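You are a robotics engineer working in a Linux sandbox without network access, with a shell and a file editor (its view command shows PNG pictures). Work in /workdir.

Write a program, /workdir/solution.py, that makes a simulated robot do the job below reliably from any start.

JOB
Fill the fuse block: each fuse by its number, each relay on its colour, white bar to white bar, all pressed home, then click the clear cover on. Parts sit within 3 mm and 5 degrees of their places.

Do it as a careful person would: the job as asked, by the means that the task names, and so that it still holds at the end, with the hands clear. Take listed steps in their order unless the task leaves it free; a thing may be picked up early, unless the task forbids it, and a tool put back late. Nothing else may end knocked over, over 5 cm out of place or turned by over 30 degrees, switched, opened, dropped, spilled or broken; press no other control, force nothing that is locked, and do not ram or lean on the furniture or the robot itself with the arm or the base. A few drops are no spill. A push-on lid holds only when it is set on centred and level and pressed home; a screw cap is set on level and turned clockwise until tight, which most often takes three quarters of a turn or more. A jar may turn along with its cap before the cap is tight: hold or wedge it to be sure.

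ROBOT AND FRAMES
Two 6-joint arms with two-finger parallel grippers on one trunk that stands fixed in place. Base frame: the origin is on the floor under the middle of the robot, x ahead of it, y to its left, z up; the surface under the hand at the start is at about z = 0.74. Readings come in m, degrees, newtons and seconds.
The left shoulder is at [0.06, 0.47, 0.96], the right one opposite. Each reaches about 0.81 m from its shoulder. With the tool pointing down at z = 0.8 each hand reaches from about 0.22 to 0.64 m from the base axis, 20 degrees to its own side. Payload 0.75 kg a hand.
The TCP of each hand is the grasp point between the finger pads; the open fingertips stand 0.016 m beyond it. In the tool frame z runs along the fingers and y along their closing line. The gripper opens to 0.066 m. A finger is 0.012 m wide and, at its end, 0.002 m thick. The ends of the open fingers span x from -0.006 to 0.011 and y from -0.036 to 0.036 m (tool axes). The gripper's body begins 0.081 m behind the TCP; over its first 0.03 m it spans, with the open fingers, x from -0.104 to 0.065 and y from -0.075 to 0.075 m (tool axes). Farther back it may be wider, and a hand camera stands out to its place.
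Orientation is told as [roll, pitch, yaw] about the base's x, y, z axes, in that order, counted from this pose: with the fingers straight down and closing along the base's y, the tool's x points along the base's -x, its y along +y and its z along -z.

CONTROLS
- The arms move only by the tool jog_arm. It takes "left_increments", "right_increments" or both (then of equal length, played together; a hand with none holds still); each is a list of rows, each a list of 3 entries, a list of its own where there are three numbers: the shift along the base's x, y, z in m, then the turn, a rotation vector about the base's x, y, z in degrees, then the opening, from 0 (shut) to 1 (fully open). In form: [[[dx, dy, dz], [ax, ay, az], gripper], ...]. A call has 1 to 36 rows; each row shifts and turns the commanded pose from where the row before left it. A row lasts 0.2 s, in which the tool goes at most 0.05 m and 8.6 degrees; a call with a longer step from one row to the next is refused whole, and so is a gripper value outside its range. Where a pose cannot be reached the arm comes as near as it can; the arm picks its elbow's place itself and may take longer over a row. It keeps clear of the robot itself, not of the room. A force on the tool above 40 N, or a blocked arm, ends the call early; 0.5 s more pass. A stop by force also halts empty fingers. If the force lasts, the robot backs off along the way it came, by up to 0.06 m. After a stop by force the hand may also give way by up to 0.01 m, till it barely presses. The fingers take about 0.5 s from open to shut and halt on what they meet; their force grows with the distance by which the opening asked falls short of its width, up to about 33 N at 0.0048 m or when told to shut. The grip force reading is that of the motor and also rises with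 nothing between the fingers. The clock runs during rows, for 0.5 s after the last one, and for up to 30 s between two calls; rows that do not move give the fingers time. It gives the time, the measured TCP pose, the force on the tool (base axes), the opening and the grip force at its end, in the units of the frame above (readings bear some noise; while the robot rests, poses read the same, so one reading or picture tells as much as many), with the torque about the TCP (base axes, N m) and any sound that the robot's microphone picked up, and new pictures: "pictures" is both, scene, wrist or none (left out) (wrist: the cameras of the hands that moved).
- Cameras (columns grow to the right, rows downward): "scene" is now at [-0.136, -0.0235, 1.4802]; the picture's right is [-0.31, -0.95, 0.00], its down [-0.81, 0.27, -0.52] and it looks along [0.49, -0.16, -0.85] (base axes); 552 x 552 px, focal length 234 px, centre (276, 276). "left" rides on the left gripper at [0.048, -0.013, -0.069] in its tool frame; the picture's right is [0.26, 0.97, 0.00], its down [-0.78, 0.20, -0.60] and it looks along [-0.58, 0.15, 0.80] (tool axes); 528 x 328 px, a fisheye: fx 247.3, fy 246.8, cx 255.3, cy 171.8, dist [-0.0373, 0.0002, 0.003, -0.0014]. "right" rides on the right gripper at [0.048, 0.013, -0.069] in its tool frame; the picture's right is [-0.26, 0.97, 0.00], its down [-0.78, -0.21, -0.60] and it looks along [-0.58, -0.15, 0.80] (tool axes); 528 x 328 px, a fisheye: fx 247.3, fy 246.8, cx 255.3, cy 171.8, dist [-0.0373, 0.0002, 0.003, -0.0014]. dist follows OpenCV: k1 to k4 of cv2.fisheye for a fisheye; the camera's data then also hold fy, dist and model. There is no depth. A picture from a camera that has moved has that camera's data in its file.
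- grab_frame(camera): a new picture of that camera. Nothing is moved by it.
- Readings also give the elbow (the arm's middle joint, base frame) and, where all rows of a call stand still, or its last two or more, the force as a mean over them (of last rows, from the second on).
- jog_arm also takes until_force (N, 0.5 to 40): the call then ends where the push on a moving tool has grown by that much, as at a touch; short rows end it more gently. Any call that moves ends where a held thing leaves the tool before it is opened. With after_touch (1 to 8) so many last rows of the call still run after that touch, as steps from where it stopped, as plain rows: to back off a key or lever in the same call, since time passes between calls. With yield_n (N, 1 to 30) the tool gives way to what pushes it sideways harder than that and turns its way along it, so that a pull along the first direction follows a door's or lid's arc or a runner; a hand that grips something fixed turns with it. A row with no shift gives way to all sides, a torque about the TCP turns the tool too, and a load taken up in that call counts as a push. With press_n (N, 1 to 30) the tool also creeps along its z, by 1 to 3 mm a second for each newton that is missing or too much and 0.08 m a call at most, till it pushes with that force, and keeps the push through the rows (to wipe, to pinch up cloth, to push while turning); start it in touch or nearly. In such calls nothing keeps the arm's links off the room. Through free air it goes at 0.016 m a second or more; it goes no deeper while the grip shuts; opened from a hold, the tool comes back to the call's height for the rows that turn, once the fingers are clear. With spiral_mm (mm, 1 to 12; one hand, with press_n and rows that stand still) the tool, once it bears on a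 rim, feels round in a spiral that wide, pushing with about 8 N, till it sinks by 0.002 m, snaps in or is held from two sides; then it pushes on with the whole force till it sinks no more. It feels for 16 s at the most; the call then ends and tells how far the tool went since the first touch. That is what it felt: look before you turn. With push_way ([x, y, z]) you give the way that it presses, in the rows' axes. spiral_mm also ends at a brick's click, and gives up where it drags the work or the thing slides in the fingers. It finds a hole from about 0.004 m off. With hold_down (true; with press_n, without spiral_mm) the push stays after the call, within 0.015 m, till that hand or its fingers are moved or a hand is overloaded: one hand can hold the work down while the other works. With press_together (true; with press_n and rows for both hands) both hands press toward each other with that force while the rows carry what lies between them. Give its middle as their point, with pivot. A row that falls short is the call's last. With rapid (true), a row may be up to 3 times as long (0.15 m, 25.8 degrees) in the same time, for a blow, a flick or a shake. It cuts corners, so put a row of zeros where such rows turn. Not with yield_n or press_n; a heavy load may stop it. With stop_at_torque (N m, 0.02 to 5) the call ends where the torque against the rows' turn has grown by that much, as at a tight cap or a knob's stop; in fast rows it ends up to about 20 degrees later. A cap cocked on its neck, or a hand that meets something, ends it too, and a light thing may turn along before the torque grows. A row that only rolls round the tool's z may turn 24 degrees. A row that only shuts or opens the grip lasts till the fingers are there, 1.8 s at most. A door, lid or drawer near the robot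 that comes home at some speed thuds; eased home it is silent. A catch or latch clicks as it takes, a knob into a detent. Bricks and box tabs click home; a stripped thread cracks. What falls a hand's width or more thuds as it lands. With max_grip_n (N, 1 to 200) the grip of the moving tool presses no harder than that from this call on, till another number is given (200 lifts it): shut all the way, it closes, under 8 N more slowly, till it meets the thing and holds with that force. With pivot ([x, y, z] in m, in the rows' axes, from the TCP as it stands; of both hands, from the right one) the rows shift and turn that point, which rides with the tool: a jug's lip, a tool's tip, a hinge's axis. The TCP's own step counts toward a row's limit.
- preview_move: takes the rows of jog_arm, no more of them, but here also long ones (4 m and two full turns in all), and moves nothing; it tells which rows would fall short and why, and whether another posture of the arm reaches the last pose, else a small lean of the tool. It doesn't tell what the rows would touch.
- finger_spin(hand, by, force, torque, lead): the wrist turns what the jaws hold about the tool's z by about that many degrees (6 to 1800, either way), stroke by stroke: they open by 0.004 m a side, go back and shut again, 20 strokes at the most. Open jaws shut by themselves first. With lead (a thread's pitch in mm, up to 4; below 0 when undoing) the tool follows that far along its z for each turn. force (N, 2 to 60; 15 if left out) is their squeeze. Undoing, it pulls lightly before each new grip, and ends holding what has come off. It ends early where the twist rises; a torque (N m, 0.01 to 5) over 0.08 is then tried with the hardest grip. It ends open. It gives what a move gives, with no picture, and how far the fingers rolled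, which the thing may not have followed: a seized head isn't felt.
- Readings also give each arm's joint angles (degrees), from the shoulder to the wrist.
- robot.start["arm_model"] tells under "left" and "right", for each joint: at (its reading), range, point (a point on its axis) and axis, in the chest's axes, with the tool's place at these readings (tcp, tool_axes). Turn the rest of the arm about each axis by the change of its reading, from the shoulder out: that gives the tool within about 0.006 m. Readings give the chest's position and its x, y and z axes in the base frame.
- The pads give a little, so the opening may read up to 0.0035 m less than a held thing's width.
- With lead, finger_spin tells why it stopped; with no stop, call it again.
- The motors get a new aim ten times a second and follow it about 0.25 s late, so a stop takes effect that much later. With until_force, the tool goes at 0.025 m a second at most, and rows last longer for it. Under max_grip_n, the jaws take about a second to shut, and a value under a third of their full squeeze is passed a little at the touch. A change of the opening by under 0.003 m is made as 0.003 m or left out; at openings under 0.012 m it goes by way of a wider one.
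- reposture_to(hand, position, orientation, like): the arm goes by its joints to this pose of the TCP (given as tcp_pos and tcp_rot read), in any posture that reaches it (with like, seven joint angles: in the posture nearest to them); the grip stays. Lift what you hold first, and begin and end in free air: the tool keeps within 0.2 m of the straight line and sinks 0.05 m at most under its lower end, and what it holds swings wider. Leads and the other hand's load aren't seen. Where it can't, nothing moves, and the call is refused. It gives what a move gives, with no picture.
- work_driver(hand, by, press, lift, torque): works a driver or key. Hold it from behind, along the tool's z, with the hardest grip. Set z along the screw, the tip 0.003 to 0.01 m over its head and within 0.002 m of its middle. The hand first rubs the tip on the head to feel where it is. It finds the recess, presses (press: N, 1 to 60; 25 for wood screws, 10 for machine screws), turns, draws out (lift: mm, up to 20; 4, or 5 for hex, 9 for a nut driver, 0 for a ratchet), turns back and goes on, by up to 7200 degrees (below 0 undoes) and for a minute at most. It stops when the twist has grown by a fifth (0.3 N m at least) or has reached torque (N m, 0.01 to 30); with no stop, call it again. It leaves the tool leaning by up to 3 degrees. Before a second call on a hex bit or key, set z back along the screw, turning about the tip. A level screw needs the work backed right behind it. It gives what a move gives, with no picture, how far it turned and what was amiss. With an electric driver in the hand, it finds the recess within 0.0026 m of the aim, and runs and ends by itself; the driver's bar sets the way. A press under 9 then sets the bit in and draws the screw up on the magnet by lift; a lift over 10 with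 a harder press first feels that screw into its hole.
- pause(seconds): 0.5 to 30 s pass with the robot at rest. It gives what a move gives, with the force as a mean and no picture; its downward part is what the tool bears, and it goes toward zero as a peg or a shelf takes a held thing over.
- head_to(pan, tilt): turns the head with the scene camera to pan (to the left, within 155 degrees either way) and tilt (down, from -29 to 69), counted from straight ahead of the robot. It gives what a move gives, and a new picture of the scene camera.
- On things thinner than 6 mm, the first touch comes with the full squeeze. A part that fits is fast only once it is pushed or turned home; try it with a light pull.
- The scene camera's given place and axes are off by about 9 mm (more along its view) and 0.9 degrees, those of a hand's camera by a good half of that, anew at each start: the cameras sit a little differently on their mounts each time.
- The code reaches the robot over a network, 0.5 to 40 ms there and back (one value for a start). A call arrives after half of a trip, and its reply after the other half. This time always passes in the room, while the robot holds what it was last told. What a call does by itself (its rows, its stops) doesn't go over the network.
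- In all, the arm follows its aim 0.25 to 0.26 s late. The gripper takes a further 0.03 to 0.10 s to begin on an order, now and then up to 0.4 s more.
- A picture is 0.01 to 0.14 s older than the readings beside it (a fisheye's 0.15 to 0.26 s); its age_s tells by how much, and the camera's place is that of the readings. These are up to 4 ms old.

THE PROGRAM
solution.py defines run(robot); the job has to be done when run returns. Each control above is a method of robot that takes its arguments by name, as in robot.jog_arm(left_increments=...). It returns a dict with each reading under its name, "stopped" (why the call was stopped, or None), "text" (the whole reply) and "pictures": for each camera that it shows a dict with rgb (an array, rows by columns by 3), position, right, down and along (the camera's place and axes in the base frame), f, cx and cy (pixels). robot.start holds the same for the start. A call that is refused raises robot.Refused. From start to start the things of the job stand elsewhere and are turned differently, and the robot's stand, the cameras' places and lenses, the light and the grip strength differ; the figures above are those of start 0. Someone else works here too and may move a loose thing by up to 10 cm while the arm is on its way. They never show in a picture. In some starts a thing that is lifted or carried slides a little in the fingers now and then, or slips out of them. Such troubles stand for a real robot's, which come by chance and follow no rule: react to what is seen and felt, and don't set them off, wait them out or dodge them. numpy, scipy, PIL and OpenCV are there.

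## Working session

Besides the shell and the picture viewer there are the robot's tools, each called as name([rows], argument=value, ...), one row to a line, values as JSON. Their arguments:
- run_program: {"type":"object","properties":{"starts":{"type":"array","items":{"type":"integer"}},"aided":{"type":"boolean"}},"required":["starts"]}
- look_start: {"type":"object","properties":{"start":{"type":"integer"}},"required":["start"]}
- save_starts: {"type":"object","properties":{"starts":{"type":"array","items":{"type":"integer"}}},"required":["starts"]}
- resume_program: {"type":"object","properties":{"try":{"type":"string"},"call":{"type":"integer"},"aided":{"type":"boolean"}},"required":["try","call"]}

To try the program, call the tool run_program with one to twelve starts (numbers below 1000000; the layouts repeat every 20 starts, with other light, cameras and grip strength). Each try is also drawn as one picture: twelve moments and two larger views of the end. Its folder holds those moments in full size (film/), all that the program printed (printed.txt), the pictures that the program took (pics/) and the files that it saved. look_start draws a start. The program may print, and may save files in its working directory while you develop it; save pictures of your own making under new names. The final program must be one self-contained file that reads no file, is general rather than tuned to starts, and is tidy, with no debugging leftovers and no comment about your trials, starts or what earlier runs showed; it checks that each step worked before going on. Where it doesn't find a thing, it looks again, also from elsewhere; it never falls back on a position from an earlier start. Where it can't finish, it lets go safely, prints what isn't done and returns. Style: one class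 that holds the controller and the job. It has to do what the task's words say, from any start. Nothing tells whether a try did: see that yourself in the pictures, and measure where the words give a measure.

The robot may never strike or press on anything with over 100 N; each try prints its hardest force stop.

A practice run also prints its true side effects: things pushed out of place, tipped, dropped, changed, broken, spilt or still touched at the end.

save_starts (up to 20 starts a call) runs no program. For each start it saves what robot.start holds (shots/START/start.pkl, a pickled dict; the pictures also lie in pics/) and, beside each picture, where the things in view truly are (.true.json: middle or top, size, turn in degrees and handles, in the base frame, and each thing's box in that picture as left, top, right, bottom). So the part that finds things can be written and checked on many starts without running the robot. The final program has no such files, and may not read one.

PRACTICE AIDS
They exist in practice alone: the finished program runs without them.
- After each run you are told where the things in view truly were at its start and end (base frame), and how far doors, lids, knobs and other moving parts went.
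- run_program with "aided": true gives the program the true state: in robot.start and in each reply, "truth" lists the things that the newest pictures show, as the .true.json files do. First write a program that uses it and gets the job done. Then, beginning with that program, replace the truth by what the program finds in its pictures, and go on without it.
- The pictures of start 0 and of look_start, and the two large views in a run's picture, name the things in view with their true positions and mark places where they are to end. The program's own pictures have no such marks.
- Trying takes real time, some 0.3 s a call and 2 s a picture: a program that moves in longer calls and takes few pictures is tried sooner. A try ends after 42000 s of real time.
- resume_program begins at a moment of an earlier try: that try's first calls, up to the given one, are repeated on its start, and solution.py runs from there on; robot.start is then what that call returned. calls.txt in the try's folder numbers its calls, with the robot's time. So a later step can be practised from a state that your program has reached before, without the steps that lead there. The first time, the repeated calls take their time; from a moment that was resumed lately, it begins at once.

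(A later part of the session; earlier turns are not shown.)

```bash
cd /workdir && cat src/6_job.py | head -290
```

```text
    def inspect(self, part):
        """Finds a part anew in close views from several sides of its last known place."""
        centre, back, views = part.pose[:3, 3], inverse(self.place['board']), []
        hand = min(SIDE, key=lambda h: length(shoulder(h) - centre))
        (x, y, _), home = carry(back, centre) / MM, back[:3, :3] @ (shoulder(hand) - centre)
        for sides in ((-100, 0, 100), (160, 50, -50)):
            views += self.sweep({hand: [(x, y, np.arctan2(home[1], home[0]) / DEG + side, 28, 165) for side in sides]})
            self.find_parts(views, [part], centre)
            if part.pose is not None and part.lead > .1 and length(part.pose[:3, 3] - centre) < .04:
                return
        if part.pose is None:
            part.decoys.append(centre)
            raise RuntimeError(f'the {part.name} is not where it was')

    def follow_block(self, views, sideways, least=.3):
        """Corrects the block's place from views of it, if it has moved by no more than some millimetres."""
        self.loosen('block', sideways, .1, .7 * sideways)
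        if self.calibrate(views, ['block'], (6, 4, 3, 2, 2))['block'] < least:
            self.surveyed = False
            raise RuntimeError('the fuse block is not where it was')

    def on_board(self, T):
        return carry(inverse(self.place['board']), T[:3, 3])

    # ------------------------------------------------------------------------------------------------------- planning

    def obstacles(self, part, centre):
        """What a hand may meet near a point; the fingertips may come right down to the board and the table."""
        return [b for b in moved(shift(-2 * MM * Z), self.floor()) + self.solids(part) if gap(centre, [b]) < .13]

    def strain(self, hand, T, width, obstacles):
        """How awkward a tool pose near things is; infinite where the hand does not fit or reach."""
        points = carry(T, hand_points(width))
        room, body = gap(points, obstacles), len(GRIPPER_BODY)
        room = min(room[:-body].min(), room[-body:].min() - 5 * MM)
        if room < 1.2 * MM:
            return np.inf
        leeway = min(self.leeway(hand, at, hand_points(width)) for at in (T, T @ LAST_LOOK, shift(HOVER * Z) @ T))
        if leeway < 4 * DEG:
            return np.inf
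        return (max(0, 3 - room / MM) + (leeway < 12 * DEG) + angle(-T[:3, 2], Z) / DEG / 25
                + max(0, -gap(points, moved(self.place['board'], [BEYOND])).min()) / .012)

    def grasps(self, part, hand, at, choices):
        """Those of some grasps that a hand can take on a part at a pose, with their openings and costs."""
        found, obstacles = [], self.obstacles(part, at[:3, 3])
        for grasp in choices:
            if -at[2, :3] @ grasp.tool[:3, 2] > np.cos(MOST_LEAN) and not (grasp.roll and at[2, 2] > .98):
                T = at @ grasp.tool
                again = sum(h == hand and length(untwist(inverse(T) @ F) * [50, 50, 50, 1, 1, 1]) < .5
                            for h, F in part.failed)
                for spare, cost in ((.013, 0),) if grasp.roll else ((.015, 0), (.009, .8), (.005, 2.8)):
                    cost += grasp.cost + 4 * again + self.strain(hand, T, grasp.size + spare, obstacles)
                    if cost < np.inf:
                        found.append(Record(**{**vars(grasp), 'cost': cost}, hand=hand, opening=grasp.size + spare))
        return found

    def resting_places(self, part):
        """Free, flat places where the part could lie on its x face, best first."""
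        board, shape, found = self.place['board'], SHAPE[part.kind], []
        ground, others = [TABLE, BOARD] + RACKS, moved(inverse(board), self.solids(part)[len(RACKS):])
        spots = lattice(range(-490, -100, 15), (-48, -24, -1, 24, 48), [0]).reshape(-1, 1, 3) * MM
        for yaw in range(0, 360, 30):
            R = spin(Z * yaw * DEG) @ spin(Y * 90 * DEG)
            body = CORNERS * shape.half
            under = spots + np.vstack([body, shape.pin_edges.at, body + CORNERS * 5 * MM, body + CORNERS * .018]) @ R.T
            level = np.max([np.where((np.abs(under - b.pose[:3, 3]) < b.half)[..., :2].all(-1),
                                     b.pose[2, 3] + b.half[2], -1) for b in ground], 0)
            under[..., 2] = level[:, :1] + shape.half[0]
            for spot, heights, room in zip(spots[:, 0], level, gap(under[:, :-8], others).min(1)):
                flat = np.ptp(heights[:8]) < MM and heights[:-8].max() < heights[0] + MM
                if flat and room > .008 and (heights[0] < .01 or spot[1] < 0):
                    cost = 2 * (np.ptp(heights) > MM) + max(0, .035 - room) / .008 + length((spot + .41 * X) * [4, 16, 0])
                    found.append(Record(pose=board @ pose(R, spot + (heights[0] + shape.half[0]) * Z), cost=cost))
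        return sorted(found, key=lambda place: place.cost)

    def plan_laying(self, part, hand, hold, places, anyhow=False):
        """The cost, the tool's pose and the part's pose at rest, for laying it where the left hand can take it."""
        best, shape = (np.inf, None, None), SHAPE[part.kind]
        opening = np.ptp(carry(hold, shape.points)[:, 1]) + .009
        for turn, fall in topples(part.kind, hold, anyhow):
            lean = angle((hold @ turn)[:3, 0], Z) - fall
            for place in places:
                if place.cost + (fall / 8 + lean / 25) / DEG + .3 >= best[0]:
                    break
                flat = place.pose @ inverse(turn)
                T = flat @ inverse(hold)
                T = pose(spin(unit(np.cross(T[:3, 2], -Z)) * fall), flat[:3, 3]) @ shift(-flat[:3, 3]) @ T
                if joints(hand, T) is None:
                    continue
                lowest = min(carry(T @ hold, shape.points)[:, 2].min(),
                             carry(T, finger_points(opening, [0]))[..., 2].min() + MM)
                T = shift(Z * (flat[2, 3] - shape.half[0] - lowest + .5 * MM)) @ T
                cost = place.cost + fall / 8 / DEG + self.strain(hand, T, opening, self.obstacles(part, flat[:3, 3]))
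                if cost < best[0] and (anyhow or any(g.cost < 7 for g in self.grasps(
                        part, 'left', place.pose, DIRECT_GRASPS[part.kind, 'left']))):
                    best = cost, T, flat
        return best

    def plan(self, part):
        """The best grasp on a part: one that leads on to its socket, or else one from which it can be laid down anew."""
        options = [g for hand in SIDE for g in self.grasps(part, hand, part.pose, DIRECT_GRASPS[part.kind, hand])]
        if min((g.cost for g in options), default=np.inf) > 8:
            places = self.resting_places(part)
            for hand in SIDE:
                ways = []
                for grasp in self.grasps(part, hand, part.pose, [g for g in GRASPS[part.kind] if g.serves != hand]):
                    hold = between_pads(inverse(grasp.tool), SHAPE[part.kind].points)
                    ways += [(grasp.cost + fall / 8 / DEG, hold, grasp) for _, fall in topples(part.kind, hold)]
                for least, hold, grasp in sorted(ways, key=lambda way: way[0])[:16]:
                    if all(least + 5.5 < g.cost for g in options):
                        cost = grasp.cost + 5 + self.plan_laying(part, hand, hold, places)[0]
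                        options.append(Record(**{**vars(grasp), 'cost': cost}))
        return min((g for g in options if g.cost < np.inf), key=lambda g: g.cost + 2 * (g.hand == 'left'), default=None)

    def plan_drag(self, part):
        """A hand, the pose at which its fingertips rest on a part, and a way over the ground to more room; or None."""
        shape, centre = SHAPE[part.kind], part.pose[:3, 3]
        obstacles, outline = self.obstacles(part, centre), carry(part.pose, np.vstack([shape.edges.at, shape.points]))
        top, best = centre + Z * (shape.half / (np.abs(part.pose[2, :3]) + 1e-9)).min(), (np.inf, None)
        touches = [(hand, pose(R, top - R @ TIP)) for hand in SIDE for yaw in range(0, 360, 30) for lean in (-30, 0, 30)
                   for R in [spin(Z * yaw * DEG) @ spin(Y * lean * DEG) @ DOWN]]
        touches = sorted(((self.strain(hand, T, DRAG_WIDTH, obstacles), hand, T) for hand, T in touches),
                         key=lambda touch: touch[0])
        for yaw in range(0, 360, 15):
            way = self.place['board'][:3, :3] @ spin(Z * yaw * DEG) @ X * .045
            room = min(gap(outline + t * way, obstacles).min() for t in (.15, .3, .5, .75, 1))
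            if room < min(gap(outline, obstacles).min(), 0) - MM or gap(centre + way, self.floor()) > .03:
                continue
            ease = min((g.cost for hand in SIDE
                        for g in self.grasps(part, hand, shift(way) @ part.pose, GRASPS[part.kind][::5])), default=20)
            for cost, hand, T in touches[:6]:
                cost += ease - room / MM + self.strain(hand, shift(way) @ T, DRAG_WIDTH, obstacles)
                if cost < best[0]:
                    best = cost, (hand, T, way)
        return best[1]

    # ------------------------------------------------------------------------------------------------------- handling

    def take(self, hand, T, size, bite):
        """Brings the open fingers from a little way back to a pose and shuts them on a thing of some size."""
        opening, near = OPEN * self.grip[hand], T @ shift(-(bite + 4 * MM) * Z)
        self.glide(hand, T @ shift(-HOVER * Z))
        self.glide(hand, near)
        self.settle(hand, near, 1.2 * MM)
        trouble = 'the fingers met something on their way'
        if self.feed(hand, T, T[:3, 2]) < 4 * MM:
            self.fingers(hand, 0)
            if self.grips(hand, size):
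                return
            trouble = 'the fingers did not shut on the right thing'
            self.fingers(hand, opening)
        self.glide(hand, T @ shift(-HOVER * Z))
        raise RuntimeError(trouble)

    def grips(self, hand, size):
        return -3.7 * MM < self.width(hand) - size < 1.5 * MM

    def note_hold(self, hand, part, size, direct, views):
        """Notes how a hand holds a part that it has just seen in some views."""
        shape = SHAPE[part.kind]
        self.held[hand] = Record(part=part, size=size, direct=direct, points=shape.points, boxes=shape.boxes, tries=0,
                                 hold=between_pads(inverse(self.tool(hand)) @ part.pose, shape.points),
                                 bars=bar_evidence(views, part.pose) + [.15, 0, 0, 0])

    def check_grip(self, hand):
        held = self.held[hand]
        if held and not self.grips(hand, held.size):
            self.held[hand], self.surveyed = None, False
            raise RuntimeError(f'the {held.part.name if held.part else "cover"} has slipped from the {hand} hand')

    def check_hold(self, hand, bar=False):
        """Looks where the part lies between the fingers now, and if asked where its bar is; gives the view."""
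        held, view = self.held[hand], self.look(hand)
        self.check_grip(hand)
        tool = view.eye @ inverse(self.mount[hand])
        T, score = refit([view], held.part, tool @ held.hold, tool[:3, 1], (1.2, .3, .3, .5), [])
        if score > .48:
            held.hold = inverse(tool) @ T
        held.bars += bar * bar_evidence([view], tool @ held.hold)
        return view

    def examine(self, hand):
        """Shows the part in a hand to the other hand's camera, which sees from the side if it has turned or slid."""
        held, other, views = self.held[hand], OTHER[hand], []
        self.park(other)
        self.travel(hand, SHOWING[hand])
        self.grip[other] = 1.
        self.travel(other, SHOWING[other] @ shift([0, 0, -.1]))
        for aside in ((0, .015), (-.035, -.015)):
            self.glide(other, SHOWING[other] @ shift([*aside, -.065]))
            views.append(self.look(other))
        self.park(other)
        self.check_grip(hand)
        tool = self.tool(hand)
        T, score = refit(views, held.part, tool @ held.hold, tool[:3, 1], (3, 2, 2, 8),
                         moved(tool, finger_boxes(held.size)))
        change = untwist(inverse(tool @ held.hold) @ T)
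        if score > .45 and (length(change[:3]) > 4.5 * MM or length(change[3:]) > 4 * DEG):
            held.hold = inverse(tool) @ T
            held.hold[1, 3] = 0
        self.check_hold(hand, bar=True)

    def drag(self, part, hand, T, way):
        """Rests the fingertips on a part and draws it a little way over the ground."""
        self.park(OTHER[hand])
        self.grip[hand] = DRAG_WIDTH / OPEN
        self.travel(hand, T @ shift(-HOVER * Z))
        self.glide(hand, shift(6 * MM * Z) @ T)
        self.settle(hand, shift(6 * MM * Z) @ T, 1.2 * MM)
        self.feed(hand, T, -Z)
        for t in np.linspace(0, 1, 7):
            self.bear(hand, shift(way * t) @ T, 8)
        self.glide(hand, shift(HOVER * Z) @ self.tool(hand))
        part.pose = shift(way) @ part.pose

    def pick(self, part, grasp):
        hand, T = grasp.hand, part.pose @ grasp.tool
        self.park(OTHER[hand])
        self.grip[hand] = grasp.opening / OPEN
        part.failed.append((hand, T))
        self.travel(hand, T @ LAST_LOOK)
        views = [self.look(hand)]
        seen, score = refit(views, part, part.pose, Z, (2, .3, .5, 3), self.solids(part))
        if score < .3:
            raise RuntimeError(f'the {part.name} is not where it was')
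        part.pose = seen
        self.take(hand, seen @ grasp.tool, grasp.size, grasp.bite)
        self.note_hold(hand, part, grasp.size, grasp.serves == hand, views)
        off = inverse(self.socket(part)) @ seen
        if self.held[hand].direct and length(off[:2, 3]) < 3 * MM and off[2, 3] < 8 * MM and off[2, 2] > .98:
            self.seat_part(hand, shift(-off[2, 3] * Z) @ self.tool(hand), again=True)
        else:
            part.pose = None
            self.glide(hand, shift(HOVER * Z) @ self.tool(hand), step=6 * MM)
            self.check_hold(hand, bar=True)
            part.failed.pop()

    def release(self, hand):
        """Opens the fingers a little and draws them back."""
        self.fingers(hand, self.held[hand].size + .008)
        self.held[hand] = None
        self.glide(hand, self.tool(hand) @ shift(-HOVER * Z), step=6 * MM)

    def put_down(self, hand, T):
        self.glide(hand, shift(8 * MM * Z) @ T)
        self.settle(hand, shift(8 * MM * Z) @ T, 2 * MM)
        self.feed(hand, T, -Z)
        self.release(hand)

    def lay(self, hand):
        """Lays the part in a hand flat at a free place, if may be where the left hand can take it from the side."""
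        held, part = self.held[hand], self.held[hand].part
        self.park(OTHER[hand])
        places = self.resting_places(part)
        for look in (True, False):
            _, T, flat = self.plan_laying(part, hand, held.hold, places)
            if T is None:
                _, T, flat = self.plan_laying(part, hand, held.hold, places, anyhow=True)
            if T is None:
                raise RuntimeError(f'there is no place to lay the {part.name} down')
            self.travel(hand, shift(.035 * Z) @ T)
            if look:
                before = held.hold
                self.check_hold(hand)
                if length(untwist(inverse(before) @ held.hold) * [1, 1, 1, .025, .025, .025]) < 2 * MM:
                    break
        self.put_down(hand, T)
        part.pose = flat

    def hand_over(self):
        """The right hand takes the part from the top while the left holds it from the side."""
        held, part = self.held['left'], self.held['left'].part
        half = SHAPE[part.kind].half
        self.examine('left')
        turn = max(QUARTER_TURNS, key=lambda t: (held.hold @ t)[2, 0])
        meeting = MEETING @ inverse(turn)
        self.travel('left', meeting @ inverse(held.hold))
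        self.check_hold('left')
        part.pose = self.tool('left') @ held.hold
        grasp, size = turn @ FROM_THE_TOP, 2 * half @ np.abs(turn[:3, 0])
        self.grip['right'] = (size + .013) / OPEN
        try:
            self.travel('right', part.pose @ grasp @ shift(-2 * HOVER * Z))
            views = []
            for aside in (.04, -.045, -.008):
                self.glide('right', part.pose @ grasp @ shift([aside, 0, -HOVER]))
                views.append(self.look('right'))
            part.pose, score = refit(views, part, part.pose, meeting[:3, :3] @ turn[:3, 1], (3, 3, .7, 1), [])
            if score < .35:
```

```bash
cd /workdir && cat src/6_job.py | tail -n +291; cat src/7_end.py; cat trial.py
```

```text
                raise RuntimeError(f'the right hand does not see the {part.name}')
            self.take('right', part.pose @ grasp, size, half[2])
            self.note_hold('right', part, size, True, views)
            self.fingers('left', held.size + .016)
            self.held['left'] = None
        finally:
            part.pose = None
            self.glide('right', self.tool('right') @ shift(-1.5 * HOVER * Z))
        self.park('left')

    def bear(self, hand, home, force, circle=0):
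        """Presses straight down over a pose, through the joints' give, and circles with the wrist by some millimetres.

        Gives the tool's height over that pose, and whether something clicked.
        """
        T = shift(Z * (self.tool(hand)[2, 3] - home[2, 3])) @ home
        q = self.solve(hand, T)
        screws, way = chain(hand, q)[1], (self.solve(hand, shift(-.01 * Z) @ T) - q) / (.1 * DEG)
        q = q - self.offset[hand] - force * (screws[:3] + np.cross(screws[3:].T, T[:3, 3]).T)[2] / JOINT_STIFFNESS
        turns = np.arange(1, 33) / 32 if circle else []
        swings = [circle * MM / .22 * (.2 + .8 * t) * np.array([0, 0, 0, np.cos(25.1 * t), np.sin(25.1 * t), 0]) for t in turns]
        self.send(hand, [self.lead(hand, q + swing, way) for swing in [0, *swings, 0]], still=1)
        heard = ' '.join(line for line in self.reply['text'].split('\n') if 'heard' in line)
        return self.tool(hand)[2, 3] - home[2, 3], 'snap' in heard or 'click' in heard

    def feel_in(self, hand, home, depth):
        """Sets the held thing on the rim of its place, some depth above home, and feels round till it sinks in.

        Gives whether it went in, and whether it has clicked already.
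        """
        T = shift(Z * (depth + 3 * MM)) @ home
        if self.feed(hand, T, -Z) < 6 * MM:
            self.settle(hand, T, .8 * MM)
            self.glide(hand, shift(Z * (depth - MM)) @ home, step=1.5 * MM)
            for circle in (0, 3.5, 5, 6.5):
                for force, radius in ((6, circle), (11, 0)):
                    height, clicked = self.bear(hand, home, force, radius)
                    if clicked or height < depth - 4.5 * MM:
                        return True, clicked
        self.glide(hand, shift(Z * (depth + .04)) @ home)
        return False, False

    def press_home(self, hand, home, clicked, again):
        """Presses ever harder till the held thing clicks, then lets it go; gives whether it is home.

        A thing that is pressed again may have clicked before: it is home if it is right down under a firm push.
        """
        for force in (14, 18, 23, 28, 34, 42):
            if not clicked:
                height, clicked = self.bear(hand, home, force)
                if height < -6 * MM and not clicked:
                    self.surveyed = False
                    raise RuntimeError('there is no socket under the hand')
                clicked = clicked or again and force > 40 and height < 1.5 * MM
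        self.bear(hand, home, 20)
        self.bear(hand, home, 0)
        self.release(hand)
        return clicked

    def seat(self, held):
        """The tool's pose with the held thing at home; all but a relay go in either way round."""
        home = self.socket(held.part) if held.part else self.place['block'] @ shift(COVER_SEAT * Z)
        turns = [QUARTER_TURNS[held.bars.argmax()]] if held.part and held.part.kind == 'relay' else QUARTER_TURNS[::2]
        return min((home @ inverse(held.hold @ turn) for turn in turns), key=lambda T: abs(self.solve('right', T)[5]))

    def seat_part(self, hand, home, clicked=False, again=False):
        part = self.held[hand].part
        part.pose = None
        part.seated = self.press_home(hand, home, clicked, again)
        part.checked, part.pose = part.seated and again, self.socket(part)
        if not part.seated:
            part.failed.append((None, None))
            raise RuntimeError(f'the {part.name} did not click home')

    def insert(self):
        """Feels the part in the right hand into its socket and presses it home."""
        hand, held = 'right', self.held['right']
        part, pins = held.part, SHAPE[held.part.kind].pin_length
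        self.park('left')
        self.examine(hand)
        self.travel(hand, shift(Z * (pins + .04)) @ self.seat(held))
        self.follow_block([self.check_hold(hand)], .7, .3 if held.tries == 1 else .22)
        self.glide(hand, shift(Z * (pins + .01)) @ self.seat(held))
        self.follow_block([self.check_hold(hand)], .5, .22)
        entered, clicked = self.feel_in(hand, self.seat(held), pins)
        if not entered:
            held.bars[held.bars.argmax()] -= .4
            raise RuntimeError(f'the {part.name} did not find its socket')
        self.seat_part(hand, self.seat(held), clicked)

    def check_seats(self):
        """Looks whether every part sits level and right down in its socket."""
        views = self.sweep({'right': BLOCK_LOOKS}, self.on_board(self.place['block']))
        self.follow_block(views, 1)
        for part in self.parts:
            if not part.checked:
                T, score = refit(views, part, self.socket(part), Z, (1, 3, 2, 2), self.solids(part)[len(RACKS):])
                off = untwist(inverse(self.socket(part)) @ T)
                part.seated = part.checked = score > .4 and length(off[:3]) < 2.2 * MM and length(off[3:]) < 4 * DEG
                if not part.seated:
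                    print(f'The {part.name} does not look seated.')
                    part.failed.append((None, None))

    def fit_cover(self, views, T, axis, spreads, reaches):
        R, p, score = fit(views, T[None, :3, :3], T[None, :3, 3], stiffness(axis @ T[None, :3, :3], *spreads), reaches,
                          by_edges(COVER_EDGES, None, self.solids()))
        return pose(R[0], p[0]), score[0]

    def find_cover(self):
        """Looks for the cover on the board beside the block, then on the block and further afield."""
        best, least = None, .42
        for x, y in ((.24, 0), self.on_board(self.place['block'])[:2], (.24, .12)):
            views = self.sweep({'right': COVER_LOOKS}, np.array([x, y, COVER_HEIGHT]))
            for level in (0, -.012, .02, .034, .052):
                rough = scan_cover(views, self.place['board'] @ shift([x, y, COVER_HEIGHT + level]), .24)
                T, score = self.fit_cover(views, rough, Z, (4, 5, 6, 3) if level > 0 else (4, .3, .2, 3),
                                          (6, 5, 4, 3, 2, 2))
                beside = length(T[:2, 3] - self.place['block'][:2, 3]) > .1
                if beside == (level <= 0) and score - .06 * (level > 0) > least:
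                    best, least = T, score
            if best is not None:
                return best
        raise RuntimeError('the cover is not found')

    def close_cover(self):
        """Takes the cover by its handle and clicks it onto the block."""
        hand, size, cover = 'right', 2 * COVER[1].half[1], self.find_cover()
        grasp = min((gripping(-Z, side * Y, 3 * MM * Z) for side in (-1, 1)),
                    key=lambda g: abs(self.solve(hand, cover @ g)[5]))
        self.grip[hand] = (size + .02) / OPEN
        self.travel(hand, cover @ grasp @ LAST_LOOK)
        cover, score = self.fit_cover([self.look(hand)], cover, Z, (1.5, .2, .1, 1), (5, 4, 3, 2, 2))
        if score < .25:
            raise RuntimeError('the cover is not where it was')
        self.take(hand, cover @ grasp, size, .013)
        points = carry(COVER[0].pose, CORNERS * COVER[0].half)
        held = self.held[hand] = Record(part=None, size=size, boxes=COVER, points=points, origin=self.tool(hand),
                                        hold=between_pads(inverse(self.tool(hand)) @ cover, points))
        off = untwist(inverse(self.seat(held)) @ self.tool(hand))
        again, clicked = length(off[:2]) < 4 * MM and abs(off[2]) < 8 * MM, False
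        if not again:
            self.travel(hand, shift(.05 * Z) @ self.seat(held))
            view = self.look(hand)
            self.check_grip(hand)
            tool = view.eye @ inverse(self.mount[hand])
            T, score = self.fit_cover([view], tool @ held.hold, tool[:3, 1], (1.5, .3, .3, 3), (8, 6, 4, 3, 2))
            if score > .42:
                held.hold = inverse(tool) @ T
            entered, clicked = self.feel_in(hand, self.seat(held), .014)
            if not entered:
                self.surveyed = False
                raise RuntimeError('the cover did not go over the block')
        if not self.press_home(hand, self.seat(held), clicked, again):
            raise RuntimeError('the cover did not click home')
        home = self.place['block'] @ shift(COVER_SEAT * Z)
        views = self.sweep({hand: COVER_LOOKS[::2]}, self.on_board(home))
        T, score = self.fit_cover(views, home, Z, (2, 3, 2, 1), (6, 5, 4, 3, 2, 2))
        off = untwist(inverse(home) @ T)
        self.covered = again or score > .35 and length(off[:3]) < 3.5 * MM and length(off[3:]) < 2.5 * DEG
        if not self.covered:
            raise RuntimeError('the cover does not look seated')

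    def put_away(self, hand):
        """Lays down the part in a hand, or puts the cover back where it stood."""
        if self.held[hand].part:
            self.lay(hand)
        else:
            self.travel(hand, shift(.02 * Z) @ self.held[hand].origin)
            self.put_down(hand, self.held[hand].origin)

    # --------------------------------------------------------------------------------------------------------- the job

    def go_on_with(self, hand):
        """Takes what a hand holds one stage nearer to its socket."""
        held = self.held[hand]
        held.tries += 1
        if held.tries > 3:
            held.part.failed.append((None, None))
        if not held.direct or held.tries > 3:
            self.lay(hand)
        elif hand == 'left':
            self.hand_over()
        else:
            self.insert()

    def fetch(self, part):
        if part.failed or part.pose[2, 2] < .999:
            self.inspect(part)
        grasp = self.plan(part)
        if grasp:
            return self.pick(part, grasp)
        part.failed.append((None, None))
        drag = self.plan_drag(part)
        if drag is None:
            raise RuntimeError(f'the {part.name} cannot be grasped as it lies')
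        self.drag(part, *drag)

    def step(self):
        """Does what comes next."""
        for hand in SIDE:
            self.check_grip(hand)
        hand = next((hand for hand in SIDE if self.held[hand]), None)
        left = sorted((part for part in self.parts if not part.seated), key=lambda part: len(part.failed) // 2)
        known = [part for part in left if part.pose is not None]
        if hand and not self.held[hand].part:
            self.put_away(hand)
        elif not self.surveyed:
            self.survey()
        elif hand:
            self.go_on_with(hand)
        elif known:
            self.fetch(known[0])
        elif left:
            self.surveyed = False
            raise RuntimeError('not found: ' + ', '.join(part.name for part in left))
        elif not all(part.checked for part in self.parts):
            self.check_seats()
        else:
            self.close_cover()

    def recover(self):
        """Lifts both hands clear and makes their aims known again."""
        for hand in SIDE:
            rise = self.lift_to_safety(hand, self.tool(hand))[2, 3] - self.tool(hand)[2, 3]
            if rise > 0:
                with suppress(RuntimeError):
                    self.send(hand, [shift(Z * (rise + .005)) @ self.aim[hand]])
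            self.reposture(hand, self.told(hand))

    def attempt(self, action, *arguments):
        """Runs an action, and frees the arms if it fails; gives whether it worked."""
        try:
            action(*arguments)
            return True
        except (RuntimeError, self.robot.Refused) as trouble:
            print(f'Setback: {trouble}.')
            self.setbacks += 1
            if action != self.recover:
                self.attempt(self.recover)
            return False

    def run(self):
        for hand in SIDE:
            self.attempt(self.reposture, hand, PARKED[hand])
        for _ in range(MOST_STEPS):
            if self.covered or self.setbacks >= MOST_SETBACKS:
                break
            self.attempt(self.step)
        for hand in SIDE:
            if self.held[hand] and not any(self.attempt(self.put_away, hand) for _ in range(2)):
                self.attempt(self.release, hand)
            self.attempt(self.park, hand)
        undone = [part.name for part in self.parts if not part.seated] if self.parts else ['fuses and relays']
        print('The block is filled and covered.' if self.covered else 'Not in place: ' + ', '.join(undone + ['cover']))


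def run(robot):
    FuseBlockJob(robot).run()
"""Dev wrapper round the job: logs, pickles the state before each step, saves overlay crops."""
import sys,pickle,time,os,traceback
import job as J
from job import *
from dev import *
from t_fit import show
LOG=None
def log(*a):
    global LOG
    if LOG is None: LOG=open('log.txt','w')
    print(*a,file=LOG,flush=True)
def d6(A,B):
    v=untwist(inverse(A)@B); return '%s %s'%(np.round(v[:3]/MM,1),np.round(v[3:]/DEG,1))
class LogSpy(Spy):
    def __getattr__(s,name):
        def call(**kw):
            r=getattr(s._r,name)(**kw); s.n+=1; pickle.dump((name,kw,{k:v for k,v in r.items() if k not in('pictures','truth')}),s.f); s.f.flush()
            if r.get('truth'): s.truth=r['truth']
            odd=[l for l in r.get('text','').split('\n') if l.strip() and not l.startswith(PLAIN) and 'picture' not in l[:40]]
            odd=[l for l in odd if 'heard: snap' not in l]
            if odd: log('   [%d]'%s.n,' | '.join(odd)[:260])
            return r
        return call
    truth=[]
_refit=J.refit
CUR=None
def refit(views,part,T,axis,spreads,screens):
    view=views[-1]; U,sc=_refit(views,part,T,axis,spreads,screens); n=CUR.robot.n; who=sys._getframe(1).f_code.co_name
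    log('   refit',n,who,'sc %.2f'%sc,d6(T,U),CUR.true_of(part,U),'was',CUR.true_of(part,T)[4:].replace('tilt','t'))
    os.makedirs('crops',exist_ok=True); im=show(view,part.kind,U,200,.034); cv2.putText(im,'%d %s %.2f'%(n,who[:7],sc),(2,12),0,.45,(255,255,255)); cv2.imwrite('crops/%04d.png'%n,im)
    pickle.dump(([Record(**{**vars(v),'maps':{}}) for v in views],part,T,axis,spreads,screens,who,[t for k,t in true_parts(CUR.robot.truth) if k==part.name]),open('crops/%04d.pkl'%n,'wb'))
    return U,sc
J.refit=refit
class Trial(FuseBlockJob):
    def true_of(s,part,T):
        c=carry(T,[0,0,-SHAPE[part.kind].pin_length/2]); ts=[t for n,t in true_parts(s.robot.truth) if n==part.name]
        if not ts: return ''
        t=min(ts,key=lambda t:length(c-t['centre'])); return 'err %s tilt %.0f/%d'%(np.round((c-t['centre'])/MM,1),np.arccos(min(1,T[2,2]))/DEG,t['tilt'])
    def step(s):
        global CUR; CUR=s
        r=s.robot; s.robot=None; pickle.dump(s,open('st_%04d.pkl'%r.n,'wb')); s.robot=r
        try: super().step()
        except Exception as e: log('!!',r.n,repr(e)); raise
    def plan(s,part):
        from t_plan import describe
        g=super().plan(part); log('  plan',part.name,np.round(part.pose[:3,3]/MM),'lead %.2f'%part.lead,s.true_of(part,part.pose),'NONE' if g is None else '%s %s c%.1f lean%.0f sz%.0f+%.0f roll%d bite%.0f'%(g.hand[0],'direct' if g.serves==g.hand else 'LAY',g.cost,angle(-(part.pose@g.tool)[:3,2],Z)/DEG,g.size*1000,(g.opening-g.size)*1000,g.roll,g.bite*1000)); return g
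    def take(s,hand,T,size,bite):
        try: super().take(hand,T,size,bite)
        finally: log('   take',s.robot.n,d6(T,s.tool(hand)),'w %.1f'%(s.width(hand)/MM),'F',s.force(hand))
    def force(s,hand): return np.array(s.reply[hand+'_contact_force'])
    def follow_block(s,views,*a):
        view=views[0]; B=s.place['block']; e=view.eye; super().follow_block(views,*a); log('   block',d6(inverse(e)@B,inverse(view.eye)@s.place['block']),'share %.2f'%s.share['block'])
    def calibrate(s,*a,**k):
        s.share=super().calibrate(*a,**k); return s.share
    def feed(s,hand,T,way):
        n=s.robot.n; r=super().feed(hand,T,way); log('   feed',s.robot.n,'n%d'%(s.robot.n-n),d6(T,s.tool(hand))); return r
    def find_parts(s,views,missing,around=None):
        super().find_parts(views,missing,around)
        for p in missing: log('   found',p.name,'NONE' if p.pose is None else '%s lead %.2f %s'%(np.round(p.pose[:3,3]/MM),p.lead,s.true_of(p,p.pose)))
        os.makedirs('finds',exist_ok=True); pickle.dump(([Record(**{**vars(v),'maps':{}}) for v in views],[p.number for p in missing],around,s.robot.truth),open('finds/%04d.pkl'%s.robot.n,'wb'))
    def bear(s,hand,home,force,circle=0):
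        r=super().bear(hand,home,force,circle); H=s.held[hand].hold if s.held[hand] else np.eye(4); v=untwist(s.tool(hand)@inverse(home)); p=(s.tool(hand)@H)[:3,3]-(home@H)[:3,3]
        log('   bear',s.robot.n,force,circle or '',np.round(p/MM,1),np.round(v[3:]/DEG,1),'F',np.round(s.force(hand)),'CLICK' if r[1] else ''); return r
    def feel_in(s,hand,home,depth):
        h=s.held[hand]
        if h.part and h.part.kind=='relay': log('   bars',np.round(h.bars*100))
        return super().feel_in(hand,home,depth)
    def fit_cover(s,views,T,*a):
        U,sc=super().fit_cover(views,T,*a); t=[t for t in s.robot.truth if 'cover' in t['name']]; n=s.robot.n
        log('   cover',n,'sc %.2f'%sc,d6(T,U),'err %s yaw %.1f/%s'%(np.round((carry(U,[0,0,-.016])-t[0]['centre'])/MM,1),np.arctan2(U[1,0],U[0,0])/DEG,t[0]['yaw']) if t else '')
        os.makedirs('covers',exist_ok=True); pickle.dump(([Record(**{**vars(v),'maps':{}}) for v in views],T,U,a,s.solids()),open('covers/%04d.pkl'%n,'wb'))
        return U,sc
def _wrap(name):
    def f(s,*a,**k):
        log('%s %d t=%.0f'%(name,s.robot.n,s.reply.get('time',0)),*[x.name if hasattr(x,'name') else x for x in a if hasattr(x,'name') or isinstance(x,str)])
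        return getattr(FuseBlockJob,name)(s,*a,**k)
    setattr(Trial,name,f)
for n in ('survey','inspect','pick','drag','examine','lay','hand_over','insert','check_seats','close_cover'):
    if hasattr(FuseBlockJob,n): _wrap(n)
def go(robot,state=None):
    spy=LogSpy(robot)
    try:
        if state:
            s=pickle.load(open('/workdir/runs/'+state,'rb')); s.robot=spy; spy.n=int(state[-8:-4]); s.reply=robot.start; s.reposture0=True
            keep=s.reposture; n=[2]
            def skip(h,T):
                n[0]-=1
                if n[0]<0: keep(h,T)
            s.reposture=skip; Trial.__getstate__=lambda s:{k:v for k,v in vars(s).items() if k!='reposture'}
        else: s=Trial(spy)
        s.run(); print('end t=%.0f calls %d cpu %.0f'%(s.reply['time'],spy.n,time.process_time()))
    except Exception: print(traceback.format_exc()[-900:])
```

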